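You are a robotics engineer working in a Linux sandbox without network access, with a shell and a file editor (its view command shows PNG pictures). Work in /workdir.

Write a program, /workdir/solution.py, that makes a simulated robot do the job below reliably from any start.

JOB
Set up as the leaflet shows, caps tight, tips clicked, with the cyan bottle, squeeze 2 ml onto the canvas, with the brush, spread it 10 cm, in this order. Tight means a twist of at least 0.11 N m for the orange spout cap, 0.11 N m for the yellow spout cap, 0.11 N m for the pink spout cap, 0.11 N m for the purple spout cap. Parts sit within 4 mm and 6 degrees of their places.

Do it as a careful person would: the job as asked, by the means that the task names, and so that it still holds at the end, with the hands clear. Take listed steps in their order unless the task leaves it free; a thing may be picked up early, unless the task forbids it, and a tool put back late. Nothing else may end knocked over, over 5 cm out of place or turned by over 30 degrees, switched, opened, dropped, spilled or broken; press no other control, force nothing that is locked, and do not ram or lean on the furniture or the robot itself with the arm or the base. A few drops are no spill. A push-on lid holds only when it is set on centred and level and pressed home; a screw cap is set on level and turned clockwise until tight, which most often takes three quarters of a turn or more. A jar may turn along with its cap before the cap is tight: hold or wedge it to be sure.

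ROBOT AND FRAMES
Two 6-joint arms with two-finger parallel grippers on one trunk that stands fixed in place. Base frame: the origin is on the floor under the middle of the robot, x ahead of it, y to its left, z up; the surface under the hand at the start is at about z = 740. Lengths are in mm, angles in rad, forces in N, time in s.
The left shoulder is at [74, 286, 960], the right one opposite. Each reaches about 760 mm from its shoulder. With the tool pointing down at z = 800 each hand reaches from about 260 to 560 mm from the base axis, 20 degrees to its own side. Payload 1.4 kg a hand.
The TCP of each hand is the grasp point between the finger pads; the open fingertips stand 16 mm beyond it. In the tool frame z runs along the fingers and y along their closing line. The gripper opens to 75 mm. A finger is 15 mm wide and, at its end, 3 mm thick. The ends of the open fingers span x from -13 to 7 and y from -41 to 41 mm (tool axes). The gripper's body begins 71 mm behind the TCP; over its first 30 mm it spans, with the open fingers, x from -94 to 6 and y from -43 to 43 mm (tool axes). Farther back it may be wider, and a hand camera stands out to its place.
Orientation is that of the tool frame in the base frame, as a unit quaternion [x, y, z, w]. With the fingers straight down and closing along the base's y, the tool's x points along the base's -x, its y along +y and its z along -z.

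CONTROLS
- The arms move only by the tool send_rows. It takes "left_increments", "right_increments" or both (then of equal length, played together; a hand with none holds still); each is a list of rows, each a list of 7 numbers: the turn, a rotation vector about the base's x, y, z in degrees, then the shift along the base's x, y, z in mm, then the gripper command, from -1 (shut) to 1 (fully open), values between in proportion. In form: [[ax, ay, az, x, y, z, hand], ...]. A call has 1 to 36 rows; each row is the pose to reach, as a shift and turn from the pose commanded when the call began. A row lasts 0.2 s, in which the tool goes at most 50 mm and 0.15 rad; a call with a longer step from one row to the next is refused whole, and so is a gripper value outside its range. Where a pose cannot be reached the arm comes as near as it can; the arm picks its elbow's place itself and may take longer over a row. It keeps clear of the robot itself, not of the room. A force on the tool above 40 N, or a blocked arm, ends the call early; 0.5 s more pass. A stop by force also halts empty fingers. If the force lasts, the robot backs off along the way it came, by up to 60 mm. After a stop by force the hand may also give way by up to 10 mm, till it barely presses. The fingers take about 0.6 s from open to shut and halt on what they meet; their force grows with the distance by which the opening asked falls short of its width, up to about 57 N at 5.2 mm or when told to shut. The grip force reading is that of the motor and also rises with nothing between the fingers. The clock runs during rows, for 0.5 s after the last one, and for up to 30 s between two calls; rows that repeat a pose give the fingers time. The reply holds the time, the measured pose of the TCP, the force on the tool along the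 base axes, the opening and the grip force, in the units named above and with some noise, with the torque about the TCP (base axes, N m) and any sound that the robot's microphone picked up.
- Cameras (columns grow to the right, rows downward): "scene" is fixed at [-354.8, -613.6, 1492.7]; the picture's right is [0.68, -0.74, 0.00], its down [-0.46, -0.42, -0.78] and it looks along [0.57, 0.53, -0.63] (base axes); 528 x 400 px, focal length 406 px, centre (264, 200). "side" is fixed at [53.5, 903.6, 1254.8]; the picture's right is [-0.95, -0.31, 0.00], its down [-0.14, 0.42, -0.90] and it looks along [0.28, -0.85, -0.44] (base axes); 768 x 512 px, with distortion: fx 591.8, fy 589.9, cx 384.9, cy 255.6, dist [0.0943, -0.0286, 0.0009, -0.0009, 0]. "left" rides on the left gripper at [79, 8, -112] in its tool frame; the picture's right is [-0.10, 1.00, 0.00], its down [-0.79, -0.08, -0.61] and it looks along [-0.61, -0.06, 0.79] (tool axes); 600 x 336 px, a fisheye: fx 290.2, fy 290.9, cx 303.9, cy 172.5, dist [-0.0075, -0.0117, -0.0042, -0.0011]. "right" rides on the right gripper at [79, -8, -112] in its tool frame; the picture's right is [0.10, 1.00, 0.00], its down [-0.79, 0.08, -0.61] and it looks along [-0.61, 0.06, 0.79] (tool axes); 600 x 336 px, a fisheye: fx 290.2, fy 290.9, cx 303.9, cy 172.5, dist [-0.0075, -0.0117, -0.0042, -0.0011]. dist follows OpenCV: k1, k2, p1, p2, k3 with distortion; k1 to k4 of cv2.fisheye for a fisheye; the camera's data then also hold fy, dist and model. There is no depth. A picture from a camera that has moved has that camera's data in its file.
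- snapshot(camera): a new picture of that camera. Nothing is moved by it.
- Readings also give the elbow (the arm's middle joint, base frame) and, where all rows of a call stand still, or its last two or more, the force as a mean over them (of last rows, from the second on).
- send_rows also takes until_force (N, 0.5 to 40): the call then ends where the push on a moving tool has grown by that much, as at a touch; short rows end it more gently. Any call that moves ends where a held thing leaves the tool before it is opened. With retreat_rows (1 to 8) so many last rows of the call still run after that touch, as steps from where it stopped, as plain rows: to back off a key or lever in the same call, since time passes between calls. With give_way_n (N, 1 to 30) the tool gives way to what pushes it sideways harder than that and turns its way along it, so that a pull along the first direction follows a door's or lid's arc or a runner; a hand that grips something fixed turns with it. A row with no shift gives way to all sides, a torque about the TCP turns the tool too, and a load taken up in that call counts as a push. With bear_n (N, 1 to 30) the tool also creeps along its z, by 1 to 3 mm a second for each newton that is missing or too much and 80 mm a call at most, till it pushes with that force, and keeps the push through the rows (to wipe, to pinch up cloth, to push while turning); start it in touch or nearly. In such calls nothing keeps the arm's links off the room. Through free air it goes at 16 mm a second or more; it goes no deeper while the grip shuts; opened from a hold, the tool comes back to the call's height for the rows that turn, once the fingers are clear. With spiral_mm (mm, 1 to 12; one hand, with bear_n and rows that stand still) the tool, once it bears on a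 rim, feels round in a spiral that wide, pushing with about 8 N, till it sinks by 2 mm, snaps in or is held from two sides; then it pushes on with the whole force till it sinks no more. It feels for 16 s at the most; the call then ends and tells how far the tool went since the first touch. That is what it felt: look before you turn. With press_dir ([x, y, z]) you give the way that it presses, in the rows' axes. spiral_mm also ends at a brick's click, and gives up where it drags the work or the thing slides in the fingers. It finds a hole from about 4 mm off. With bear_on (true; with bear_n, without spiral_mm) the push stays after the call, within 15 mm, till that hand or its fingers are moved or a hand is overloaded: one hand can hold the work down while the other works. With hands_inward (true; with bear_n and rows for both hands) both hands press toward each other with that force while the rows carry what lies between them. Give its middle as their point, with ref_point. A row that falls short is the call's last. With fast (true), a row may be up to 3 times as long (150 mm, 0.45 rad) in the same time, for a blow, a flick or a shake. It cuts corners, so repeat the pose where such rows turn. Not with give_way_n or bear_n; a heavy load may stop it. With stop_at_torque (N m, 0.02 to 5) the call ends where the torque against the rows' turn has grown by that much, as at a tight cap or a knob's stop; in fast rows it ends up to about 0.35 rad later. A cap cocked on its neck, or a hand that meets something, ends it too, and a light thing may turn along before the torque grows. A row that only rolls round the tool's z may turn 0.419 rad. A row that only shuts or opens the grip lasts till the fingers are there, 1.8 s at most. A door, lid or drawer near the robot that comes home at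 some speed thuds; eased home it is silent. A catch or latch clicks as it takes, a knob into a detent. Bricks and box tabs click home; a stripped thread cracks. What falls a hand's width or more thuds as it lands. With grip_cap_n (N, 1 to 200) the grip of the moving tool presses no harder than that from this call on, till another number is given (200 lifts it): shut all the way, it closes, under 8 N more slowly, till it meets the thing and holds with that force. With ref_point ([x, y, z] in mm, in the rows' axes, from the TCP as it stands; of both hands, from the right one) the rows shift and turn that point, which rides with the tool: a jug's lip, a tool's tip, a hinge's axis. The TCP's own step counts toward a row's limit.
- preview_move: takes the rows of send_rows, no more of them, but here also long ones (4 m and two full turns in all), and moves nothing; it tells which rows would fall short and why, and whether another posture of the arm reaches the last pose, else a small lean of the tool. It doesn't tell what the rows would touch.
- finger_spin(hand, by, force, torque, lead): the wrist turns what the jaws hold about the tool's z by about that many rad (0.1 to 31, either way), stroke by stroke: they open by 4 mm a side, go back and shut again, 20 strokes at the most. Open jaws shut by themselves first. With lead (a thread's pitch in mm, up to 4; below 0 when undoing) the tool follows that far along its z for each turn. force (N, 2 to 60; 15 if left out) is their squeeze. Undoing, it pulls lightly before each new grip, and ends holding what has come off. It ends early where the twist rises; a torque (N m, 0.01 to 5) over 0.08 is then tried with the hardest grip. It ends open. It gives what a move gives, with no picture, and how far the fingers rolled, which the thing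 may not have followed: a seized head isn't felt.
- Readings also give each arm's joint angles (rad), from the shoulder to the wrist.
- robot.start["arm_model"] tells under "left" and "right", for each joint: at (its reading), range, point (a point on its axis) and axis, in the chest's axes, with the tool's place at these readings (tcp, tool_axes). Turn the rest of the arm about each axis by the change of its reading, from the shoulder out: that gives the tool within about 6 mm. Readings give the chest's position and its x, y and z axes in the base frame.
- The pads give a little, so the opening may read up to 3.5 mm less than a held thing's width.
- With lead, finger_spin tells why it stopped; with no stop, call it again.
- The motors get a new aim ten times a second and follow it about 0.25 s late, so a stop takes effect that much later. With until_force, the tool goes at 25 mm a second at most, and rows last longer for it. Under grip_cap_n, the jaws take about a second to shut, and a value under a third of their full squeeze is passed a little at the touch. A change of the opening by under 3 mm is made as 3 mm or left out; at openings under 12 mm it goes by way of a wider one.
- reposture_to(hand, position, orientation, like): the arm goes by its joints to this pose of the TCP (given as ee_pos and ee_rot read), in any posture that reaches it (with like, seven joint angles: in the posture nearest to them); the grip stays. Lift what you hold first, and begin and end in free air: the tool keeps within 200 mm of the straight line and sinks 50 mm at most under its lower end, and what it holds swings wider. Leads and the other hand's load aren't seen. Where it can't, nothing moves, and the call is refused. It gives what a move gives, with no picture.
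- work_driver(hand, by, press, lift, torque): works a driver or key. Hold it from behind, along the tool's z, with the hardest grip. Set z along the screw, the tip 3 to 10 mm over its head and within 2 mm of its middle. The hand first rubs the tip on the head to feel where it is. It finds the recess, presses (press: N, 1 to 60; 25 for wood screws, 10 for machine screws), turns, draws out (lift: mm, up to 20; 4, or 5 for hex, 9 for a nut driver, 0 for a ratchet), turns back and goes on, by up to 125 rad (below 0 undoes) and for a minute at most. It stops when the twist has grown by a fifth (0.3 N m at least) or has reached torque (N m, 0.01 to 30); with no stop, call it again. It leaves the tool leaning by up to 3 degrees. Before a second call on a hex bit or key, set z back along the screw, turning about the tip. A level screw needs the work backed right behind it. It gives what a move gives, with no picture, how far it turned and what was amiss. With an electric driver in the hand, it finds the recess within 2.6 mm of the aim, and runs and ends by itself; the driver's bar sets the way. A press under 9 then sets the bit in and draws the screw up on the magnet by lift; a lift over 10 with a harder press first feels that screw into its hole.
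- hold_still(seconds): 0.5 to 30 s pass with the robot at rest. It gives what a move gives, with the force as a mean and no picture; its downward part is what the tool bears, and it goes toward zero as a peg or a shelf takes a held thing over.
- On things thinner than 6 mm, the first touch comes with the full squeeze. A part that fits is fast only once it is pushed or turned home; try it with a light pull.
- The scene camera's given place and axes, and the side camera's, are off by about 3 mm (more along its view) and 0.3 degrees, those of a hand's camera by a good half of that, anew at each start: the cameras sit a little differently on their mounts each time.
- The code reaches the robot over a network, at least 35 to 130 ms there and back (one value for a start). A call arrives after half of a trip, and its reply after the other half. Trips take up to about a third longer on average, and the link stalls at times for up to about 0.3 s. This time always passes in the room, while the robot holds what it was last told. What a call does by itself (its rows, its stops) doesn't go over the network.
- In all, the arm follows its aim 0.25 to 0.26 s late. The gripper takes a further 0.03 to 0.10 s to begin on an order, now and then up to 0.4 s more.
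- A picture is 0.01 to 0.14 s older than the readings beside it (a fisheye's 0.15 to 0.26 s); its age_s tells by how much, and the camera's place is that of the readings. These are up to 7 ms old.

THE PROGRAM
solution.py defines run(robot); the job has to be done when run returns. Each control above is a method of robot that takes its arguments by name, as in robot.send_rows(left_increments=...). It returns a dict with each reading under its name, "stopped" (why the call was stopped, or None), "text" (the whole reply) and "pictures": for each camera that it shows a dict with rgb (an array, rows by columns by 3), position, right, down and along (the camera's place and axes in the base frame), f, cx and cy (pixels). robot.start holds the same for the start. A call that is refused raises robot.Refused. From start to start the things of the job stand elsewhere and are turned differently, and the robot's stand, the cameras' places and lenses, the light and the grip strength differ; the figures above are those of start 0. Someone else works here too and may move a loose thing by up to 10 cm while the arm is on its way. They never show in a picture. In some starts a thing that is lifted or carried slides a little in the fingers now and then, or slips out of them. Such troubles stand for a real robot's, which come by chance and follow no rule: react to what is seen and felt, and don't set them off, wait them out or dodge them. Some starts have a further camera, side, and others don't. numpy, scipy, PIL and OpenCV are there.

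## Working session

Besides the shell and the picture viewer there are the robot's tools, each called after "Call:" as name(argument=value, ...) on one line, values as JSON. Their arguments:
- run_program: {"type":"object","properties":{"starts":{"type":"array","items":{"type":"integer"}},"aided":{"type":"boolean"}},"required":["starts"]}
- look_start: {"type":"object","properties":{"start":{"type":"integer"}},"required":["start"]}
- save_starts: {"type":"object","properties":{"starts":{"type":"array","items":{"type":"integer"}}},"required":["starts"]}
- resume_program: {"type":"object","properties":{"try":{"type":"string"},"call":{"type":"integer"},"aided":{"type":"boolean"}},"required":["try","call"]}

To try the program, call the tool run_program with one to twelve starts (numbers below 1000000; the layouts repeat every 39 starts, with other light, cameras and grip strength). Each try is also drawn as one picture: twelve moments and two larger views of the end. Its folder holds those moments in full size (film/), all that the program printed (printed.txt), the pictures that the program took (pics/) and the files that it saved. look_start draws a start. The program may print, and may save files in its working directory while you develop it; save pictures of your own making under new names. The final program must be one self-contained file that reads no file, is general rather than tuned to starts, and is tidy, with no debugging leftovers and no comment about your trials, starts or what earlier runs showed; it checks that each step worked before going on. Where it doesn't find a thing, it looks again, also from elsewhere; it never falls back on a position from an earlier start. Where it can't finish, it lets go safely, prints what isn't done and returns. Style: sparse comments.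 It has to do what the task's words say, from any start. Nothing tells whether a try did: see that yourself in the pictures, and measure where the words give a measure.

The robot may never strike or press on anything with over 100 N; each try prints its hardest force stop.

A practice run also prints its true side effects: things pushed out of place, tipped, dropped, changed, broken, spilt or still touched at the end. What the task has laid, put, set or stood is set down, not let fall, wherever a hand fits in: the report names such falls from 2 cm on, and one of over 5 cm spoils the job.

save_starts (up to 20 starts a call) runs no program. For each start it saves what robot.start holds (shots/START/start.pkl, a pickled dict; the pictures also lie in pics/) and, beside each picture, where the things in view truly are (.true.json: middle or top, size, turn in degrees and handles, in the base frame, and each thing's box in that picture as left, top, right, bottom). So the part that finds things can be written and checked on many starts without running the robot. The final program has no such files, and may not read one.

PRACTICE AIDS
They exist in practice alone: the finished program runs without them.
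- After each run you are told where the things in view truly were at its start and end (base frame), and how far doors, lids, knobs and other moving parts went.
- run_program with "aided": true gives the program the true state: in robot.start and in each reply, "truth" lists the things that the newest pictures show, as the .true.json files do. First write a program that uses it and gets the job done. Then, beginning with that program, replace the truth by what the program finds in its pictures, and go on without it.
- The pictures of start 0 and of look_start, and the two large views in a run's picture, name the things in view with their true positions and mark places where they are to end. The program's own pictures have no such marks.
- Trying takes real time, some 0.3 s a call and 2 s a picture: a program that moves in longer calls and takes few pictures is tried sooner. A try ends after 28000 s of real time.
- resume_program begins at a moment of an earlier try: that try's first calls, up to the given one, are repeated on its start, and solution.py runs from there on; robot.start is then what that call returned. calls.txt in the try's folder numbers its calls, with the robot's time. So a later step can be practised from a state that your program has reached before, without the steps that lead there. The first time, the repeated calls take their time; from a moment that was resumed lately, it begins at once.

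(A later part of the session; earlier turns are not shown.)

```bash
cd /workdir/runs; for s in 0 2; do grep -vE "TEXT|tray|view |seek" 021_start$s/log.txt | sed -n '/SAVED risers/,$p' | cut -c1-200; done; for s in 0 2 6; do grep -E "PLACED riser|entered|TROUBLE" 021_start$s/log.txt | cut -c1-150; done; grep "canvas hold" 021_start6/log.txt
```

```text
[104 t234 c51] SAVED risers call 104
[104 t234 c51]    viewpoints left False 400 346 [5.83 5.89 5.92] [ 0.42  0.15 -0.9 ] 336.08
[105 t238 c51]   sent l lag [-0. -7. -8.  8.  2. -1.] miss [-0.7  0.8  3.4] gap 9.40 gf 0.00 F [0.7, 0.4, 0.0] T [0.0, -0.03, -0.01]  
[106 t238 c51] refit canvas 0.93 71.00 [-0.24 -1.5  -0.11 -0.   -0.   -0.04] [0.67 0.52]
[106 t238 c52] canvas hold [  8. 125.] -50.00 -1.00 13.00 20.00 1.06 2.05
[107 t244 c52]   sent l lag [ 2. 12. -8.  6. -3.  6.] miss [-1.1  0.6 -3.3] gap 44.30 gf 0.00 F [-0.8, -0.7, 0.6] T [-0.01, 0.0, -0.01]  
[109 t249 c52]   sent l lag [-0.  1. -2.  8. -3.  8.] miss [-0.8 -0.   0.1] gap 44.30 gf 0.10 F [0.3, 1.2, 0.0] T [-0.01, -0.01, 0.0]  
[109 t249 c52] settle [-0.75  0.01  0.07 -1.6  -2.88  0.62]
[110 t251 c52]   sent l lag [-5. -8.  1. -6. -4. -0.] miss [ 1.7 -0.4  2.3] gap 44.30 gf 0.20 F [-0.9, -2.9, 1.0] T [0.06, 0.01, -0.01]  
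[110 t251 c52] at grasp [ 1.72 -0.41  2.3   0.37 -0.58 -0.12]
[112 t253 c52]   sent l lag [ -4.   3.  -8. -15.  53.  27.] miss [ -1.    1.4 -11.1] gap 17.60 gf 57.00 F [0.72, 2.26, -0.21] T [-0.33, -0.09, 0.1] {'grip_cap_n': 200} 
[112 t253 c52] gripped [ -0.98   1.42 -11.05   3.96   0.06  -1.24]
[113 t255 c52]   sent l lag [ -3. -12.  -9.  21. -16. -12.] miss [ 0.7 -0.1  4.5] gap 17.30 gf 56.70 F [-0.3, 0.4, -2.6] T [0.1, -0.08, 0.06]  
[114 t259 c52]   sent r lag [-4. -6. -3.  6. -1. -1.] miss [-1.3 -1.2  2.1] gap 9.40 gf 0.00 F [-2.2, 0.7, -3.7] T [0.04, -0.07, -0.01]  
[115 t265 c53]   sent l lag [ -2. -11.  -4.  -2. -16. -12.] miss [ -66.6 -100.5  -63.2] gap 17.30 gf 57.10 F [5.3, 2.5, -0.1] T [0.05, 0.01, -0.06]  
[116 t270 c53]   sent l lag [ -3.   1.   0. -28. -11. -17.] miss [-1.5 -1.1 -0.3] gap 17.30 gf 57.00 F [0.7, -0.5, -0.3] T [0.15, 0.0, 0.0]  
[116 t270 c53]    viewpoints right False 400 321 [5.19 5.45 5.48] [ 0.21  0.01 -0.98] 214.42
[117 t274 c53]   sent r lag [ 1.  5. -2.  1.  7.  0.] miss [-0.6  1.5 -1.5] gap 9.40 gf 0.00 F [-2.1, -0.6, -1.4] T [-0.01, -0.04, 0.01]  
[119 t274 c53]    gauge canvas [-2.46 -0.04  0.09  0.03  0.06 -0.42] [0.38 0.36 0.51 0.18 0.27 0.14]
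[119 t274 c53]    gauge right [ 0.21 -0.28  0.04  0.01  0.02  0.02] [0.63 0.61 0.46 0.1  0.1  0.1 ]
[119 t274 c53]    gauge left [-0.21  0.24 -0.28 -0.02 -0.06 -0.04] [0.45 0.45 0.63 0.08 0.12 0.09]
[119 t274 c53] measured canvas 0.91 78.00 [ 4.29 -5.45 70.91] lean 20.47
[119 t274 c53] SAVED canvas_held call 119
[120 t279 c53]   sent l lag [ -5.   1.  -8. -21. -13. -13.] miss [-0.2 -2.   1.4] gap 17.30 gf 56.90 F [1.7, -0.6, -1.8] T [0.22, 0.04, 0.04]  
[120 t279 c53] settle [ -0.09  -2.01   1.41 -10.3    0.95  -5.71]
[122 t279 c53]    gauge canvas [-0.5   0.53  0.35 -0.03 -0.   -0.11] [0.35 0.32 0.49 0.19 0.24 0.13]
[122 t279 c53]    gauge right [ 0.24 -0.2   0.05  0.02  0.03  0.02] [0.57 0.6  0.39 0.09 0.09 0.08]
[122 t279 c53]    gauge left [-0.24  0.19 -0.26 -0.02 -0.06 -0.04] [0.41 0.39 0.58 0.08 0.12 0.08]
[122 t279 c53] measured canvas 0.93 76.00 [ 5.03 -3.72 49.52] lean 20.44
[122 t279 c53] canvas miss [-0.03  1.84 -1.73  0.57  0.01 -0.01]
[123 t283 c53]   sent l lag [  0.  -7.  -6. -14. -11. -12.] miss [0.2 1.3 1.2] gap 17.30 gf 56.60 F [-0.2, -0.5, -1.5] T [0.14, -0.02, 0.0]  
[123 t283 c53] settle [ 0.21  1.3   1.2  -2.06  1.39  4.77]
[125 t283 c53]    gauge canvas [-0.29 -0.12 -0.07  0.08  0.03  0.08] [0.35 0.32 0.48 0.18 0.24 0.13]
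[125 t283 c53]    gauge right [ 0.15 -0.22 -0.06  0.02  0.01  0.01] [0.55 0.59 0.38 0.09 0.09 0.08]
[125 t283 c53]    gauge left [-0.15  0.15 -0.04 -0.02 -0.02 -0.02] [0.39 0.38 0.56 0.07 0.11 0.08]
[125 t283 c53] measured canvas 0.93 83.00 [ 4.28 -7.1  50.26] lean 20.16
[125 t283 c53] canvas miss [-0.31 -1.33 -1.77  0.2   0.01 -0.24]
[126 t285 c53]   sent l lag [ -2. -10.  -8.   4. -10. -13.] miss [-0.8  0.3 -0.8] gap 17.30 gf 57.00 F [0.1, -1.0, -2.7] T [0.11, -0.13, 0.0]  
[126 t285 c53] touched [ 0.76 -0.25 -1.25 -0.04 -0.81 -0.09]
[128 t288 c54]   sent l lag [ 3.  7. -6. -5. -7.  1.] miss [0.9 0.7 0.1] gap 36.40 gf 0.00 F [-0.8, 0.3, 1.2] T [0.02, 0.02, 0.07]  
[130 t291 c54]   sent l lag [ 1.  2.  0. -6. -3. -0.] miss [0.  0.5 0.8] gap 36.40 gf 0.10 F [0.5, -0.4, -1.6] T [0.0, 0.04, -0.02]  
[131 t291 c54]    gauge canvas [-0.28 -3.52 -0.12 -0.05  0.04  1.27] [0.39 0.46 0.44 0.26 0.28 0.15]
[131 t291 c54]    gauge right [ 0.01  0.03  0.05  0.    0.   -0.  ] [0.55 0.6  0.33 0.08 0.09 0.07]
[131 t291 c54] PLACED canvas [-0.28 -3.52 -0.12 -0.05  0.04  1.27]
[131 t291 c54] SAVED canvas call 131
[145 t300 c46] SAVED risers call 145
[145 t300 c46]    viewpoints left False 400 302 [6.16 6.31 6.31] [ 0.61  0.14 -0.78] 347.48
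[146 t303 c46]   sent l lag [ -1.   0. -15.   6.   5.  -1.] miss [1.  0.2 4.2] gap 9.10 gf 0.10 F [0.1, -0.3, -0.9] T [0.0, -0.05, 0.01]  
[147 t303 c46] refit canvas 0.88 80.00 [ 1.94 -0.49  0.    0.   -0.   -0.31] [0.65 0.49]
[147 t303 c47] canvas hold [-65. -32.] 25.00 1.00 16.00 0.00 4.36 3.92
[148 t311 c47]   sent l lag [-1.  6. -2. -9.  0.  3.] miss [ 0.5 -0.7 -0.5] gap 44.20 gf 0.00 F [0.1, 0.1, 1.4] T [0.0, 0.08, 0.0]  
[150 t315 c47]   sent l lag [-0. -2.  0.  0. -1.  0.] miss [ 0.2 -0.5  0.6] gap 44.20 gf 0.10 F [0.1, -0.2, 0.9] T [0.0, -0.02, 0.0]  
[150 t315 c47] settle [ 0.26 -0.49  0.6  -0.33 -0.73 -0.6 ]
[151 t317 c47]   sent l lag [ 1.  7. -6.  5. -6.  3.] miss [ 0.7 -0.4 -3.4] gap 44.20 gf 0.00 F [-0.8, -0.9, 0.7] T [0.03, -0.04, 0.02]  
[151 t317 c47] at grasp [ 0.74 -0.35 -3.35  0.07  0.52 -0.27]
[153 t318 c47]   sent l lag [  2.  10.   7.  63.  -8. -19.] miss [ -7.1  -0.3 -20.5] gap 17.60 gf 58.00 F [0.67, -0.13, -0.45] T [0.25, -0.24, -0.03] {'grip_cap_n': 200} 
[153 t318 c47] gripped [ -7.08  -0.26 -20.46  -0.97   4.23  -0.05]
[154 t320 c47]   sent l lag [  2. -17.  -1. -24.   1.   4.] miss [0.4 0.7 4.5] gap 17.40 gf 57.90 F [0.2, -0.2, -1.9] T [-0.04, 0.05, -0.04]  
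[155 t325 c47]   sent r lag [ 7. -5. -3.  7. -7. 12.] miss [-1.3  1.7  1.8] gap 9.40 gf 0.10 F [-2.8, 0.3, -3.2] T [0.05, -0.1, 0.06]  
[156 t331 c47]   sent l lag [-1. -6. -6.  5.  7. -4.] miss [-0.7 -0.1 -0.9] gap 17.40 gf 58.10 F [0.1, 0.8, 0.2] T [-0.03, 0.05, -0.01]  
[156 t331 c47]    viewpoints right False 400 161 [6.48 6.61 6.7 ] [ 0.54  0.61 -0.57] 247.18
[157 t335 c47]   sent r lag [  1.  -0.   6. -11.   5.   1.] miss [-0.   1.8 -0.7] gap 9.40 gf 0.00 F [-0.8, -1.6, -0.7] T [-0.04, 0.02, 0.0]  
[159 t335 c48]    gauge canvas [ 4.79  4.97 -0.2   0.18 -0.47  2.48] [0.67 0.55 0.38 0.23 0.23 0.28]
[159 t335 c48]    gauge right [ 0.08  0.02 -0.05 -0.05  0.02  0.02] [0.62 0.56 0.48 0.09 0.08 0.1 ]
[159 t335 c48]    gauge left [ 0.11  0.01 -0.11  0.02 -0.02 -0.  ] [0.38 0.63 0.47 0.1  0.08 0.11]
[159 t335 c48] measured canvas 0.74 77.00 [ 3.25  6.02 31.89] lean 0.75
[159 t335 c48] SAVED canvas_held call 159
[160 t339 c48]   sent l lag [  1.  -8.  -3. -11.  -3.   5.] miss [ 0.7 -0.7  1.3] gap 17.40 gf 58.30 F [1.2, -0.4, -3.1] T [-0.04, 0.04, 0.0]  
[160 t339 c48] settle [ 0.69 -0.71  1.27 -3.97 -3.01 -2.27]
[162 t339 c48]    gauge canvas [ 1.41  0.62  0.02 -0.24 -0.36  0.25] [0.53 0.51 0.37 0.22 0.22 0.28]
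[162 t339 c48]    gauge right [-0.06 -0.03 -0.07 -0.01  0.01  0.01] [0.55 0.54 0.46 0.08 0.08 0.09]
[162 t339 c48]    gauge left [ 0.2   0.1  -0.16 -0.03 -0.04 -0.  ] [0.42 0.6  0.46 0.11 0.08 0.11]
[162 t339 c48] measured canvas 0.81 74.00 [0.13 1.35 5.84] lean 0.17
[162 t339 c48] canvas miss [ 0.35  0.82 -2.36 -0.01 -0.17  0.43]
[163 t341 c48]   sent l lag [  2.   1.  -3. -13.  -3.   3.] miss [-0.  1. -3.] gap 17.40 gf 58.10 F [-1.2, 2.5, 2.2] T [-0.13, 0.03, -0.01]  
[163 t341 c48] touched [ 0.   -1.03  0.94 -0.08 -0.1   0.05]
[165 t345 c48]   sent l lag [ 1. -1.  4. -1. -2. -1.] miss [-0.4  0.7 -0.9] gap 36.60 gf 0.00 F [-0.5, -0.1, -1.0] T [-0.02, 0.0, -0.03]  
[167 t347 c48]   sent l lag [ -1. -10.   6.  -9.   4.  -7.] miss [-1.   0.1  3. ] gap 36.60 gf 0.10 F [0.4, -1.0, -1.4] T [0.05, 0.07, 0.01]  
[168 t347 c48]    gauge canvas [-0.37 -1.77 -0.03  0.08  0.02 -0.46] [0.6  0.58 0.44 0.23 0.25 0.31]
[168 t347 c48]    gauge right [-0.02  0.05  0.02 -0.   -0.   -0.  ] [0.51 0.53 0.45 0.07 0.08 0.09]
[168 t347 c48] PLACED canvas [-0.37 -1.77 -0.03  0.08  0.02 -0.46]
[168 t347 c48] SAVED canvas call 168
[40 t112 c45] entered 0 [-0.04 -0.59 -0.9 ]
[45 t116 c46] PLACED riser (np.float64(0.793799407235006), np.float64(164.0)) [ 0.36  0.07 -0.13  0.24  0.39  0.22]
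[59 t147 c47] entered 0 [ 0.12 -0.14 -1.11]
[64 t151 c48] PLACED riser (np.float64(0.6590580924643272), np.float64(191.0)) [ 0.79 -0.22 -0.19 -0.53 -1.11 89.67]
[80 t191 c49] entered 0 [-0.63 -1.34  0.3 ]
[85 t195 c49] PLACED riser (np.float64(0.8027916659591019), np.float64(186.0)) [  0.66  -0.15   0.51  -0.57  -1.07 -89.97]
[99 t230 c51] entered 0 [-1.37 -1.49 -0.37]
[104 t234 c51] PLACED riser (np.float64(0.6820818284598503), np.float64(181.0)) [ 0.08 -0.29  0.13  0.22 -0.32 -0.04]
[43 t117 c37] entered 0 [ 1.08 -3.1   5.66]
[57 t140 c39] entered 1.80 [-0.03  1.03  0.52]
[62 t144 c39] PLACED riser (np.float64(0.6895080346327561), np.float64(156.0)) [ 0.63  1.   -0.08  0.44 -0.58  2.62]
[76 t174 c41] entered 0 [ 3.   -1.53  6.17]
[81 t184 c41] entered 1.80 [ 4.53 -0.67  5.56]
[86 t194 c41] entered 3.00 [ 1.21 -0.59  5.64]
[91 t204 c42] entered 4.00 [ 0.44 -0.29 -0.64]
[96 t207 c42] PLACED riser (np.float64(0.7948632739028152), np.float64(196.0)) [ 0.74 -0.4  -0.02  0.05  0.24 -0.22]
[111 t244 c43] entered 0 [ 0.49 -0.27 -0.05]
[116 t248 c44] PLACED riser (np.float64(0.7672621662276132), np.float64(175.0)) [ 0.71 -0.98  1.29 -0.67  0.04 89.92]
[130 t277 c45] entered 0 [ 1.32 -0.01  6.07]
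[135 t286 c45] entered 1.80 [0.31 0.31 5.95]
[140 t296 c45] entered 3.00 [ 0.55 -0.03 -0.32]
[145 t300 c46] PLACED riser (np.float64(0.7410830070743453), np.float64(177.0)) [ 0.61 -0.67  0.15 -0.03 -0.25 90.24]
[40 t107 c47] entered 0 [-0.38  0.02 -0.47]
[45 t111 c47] PLACED riser (np.float64(0.7436706506714379), np.float64(194.0)) [ 0.02 -0.21  0.05 -0.37  0.01 -0.65]
[59 t139 c49] entered 0 [ 0.73  0.07 -0.35]
[64 t143 c49] PLACED riser (np.float64(0.7827167945856951), np.float64(196.0)) [ 0.97 -0.58  0.08  0.21 -0.45 -0.25]
[79 t180 c50] entered 0 [-0.32  0.38  1.05]
[84 t184 c51] PLACED riser (np.float64(0.7495631395528713), np.float64(192.0)) [ 0.02 -0.66 -0.3   1.38 -0.08 -0.16]
[99 t216 c52] entered 0 [-0.67  0.23 -0.49]
[104 t219 c52] PLACED riser (np.float64(0.6943754070513958), np.float64(185.0)) [-0.34  0.61 -0.11  0.22 -0.1   0.43]
[106 t223 c53] canvas hold [  0. 125.] -50.00 -1.00 10.00 16.00 3.69 2.08
```

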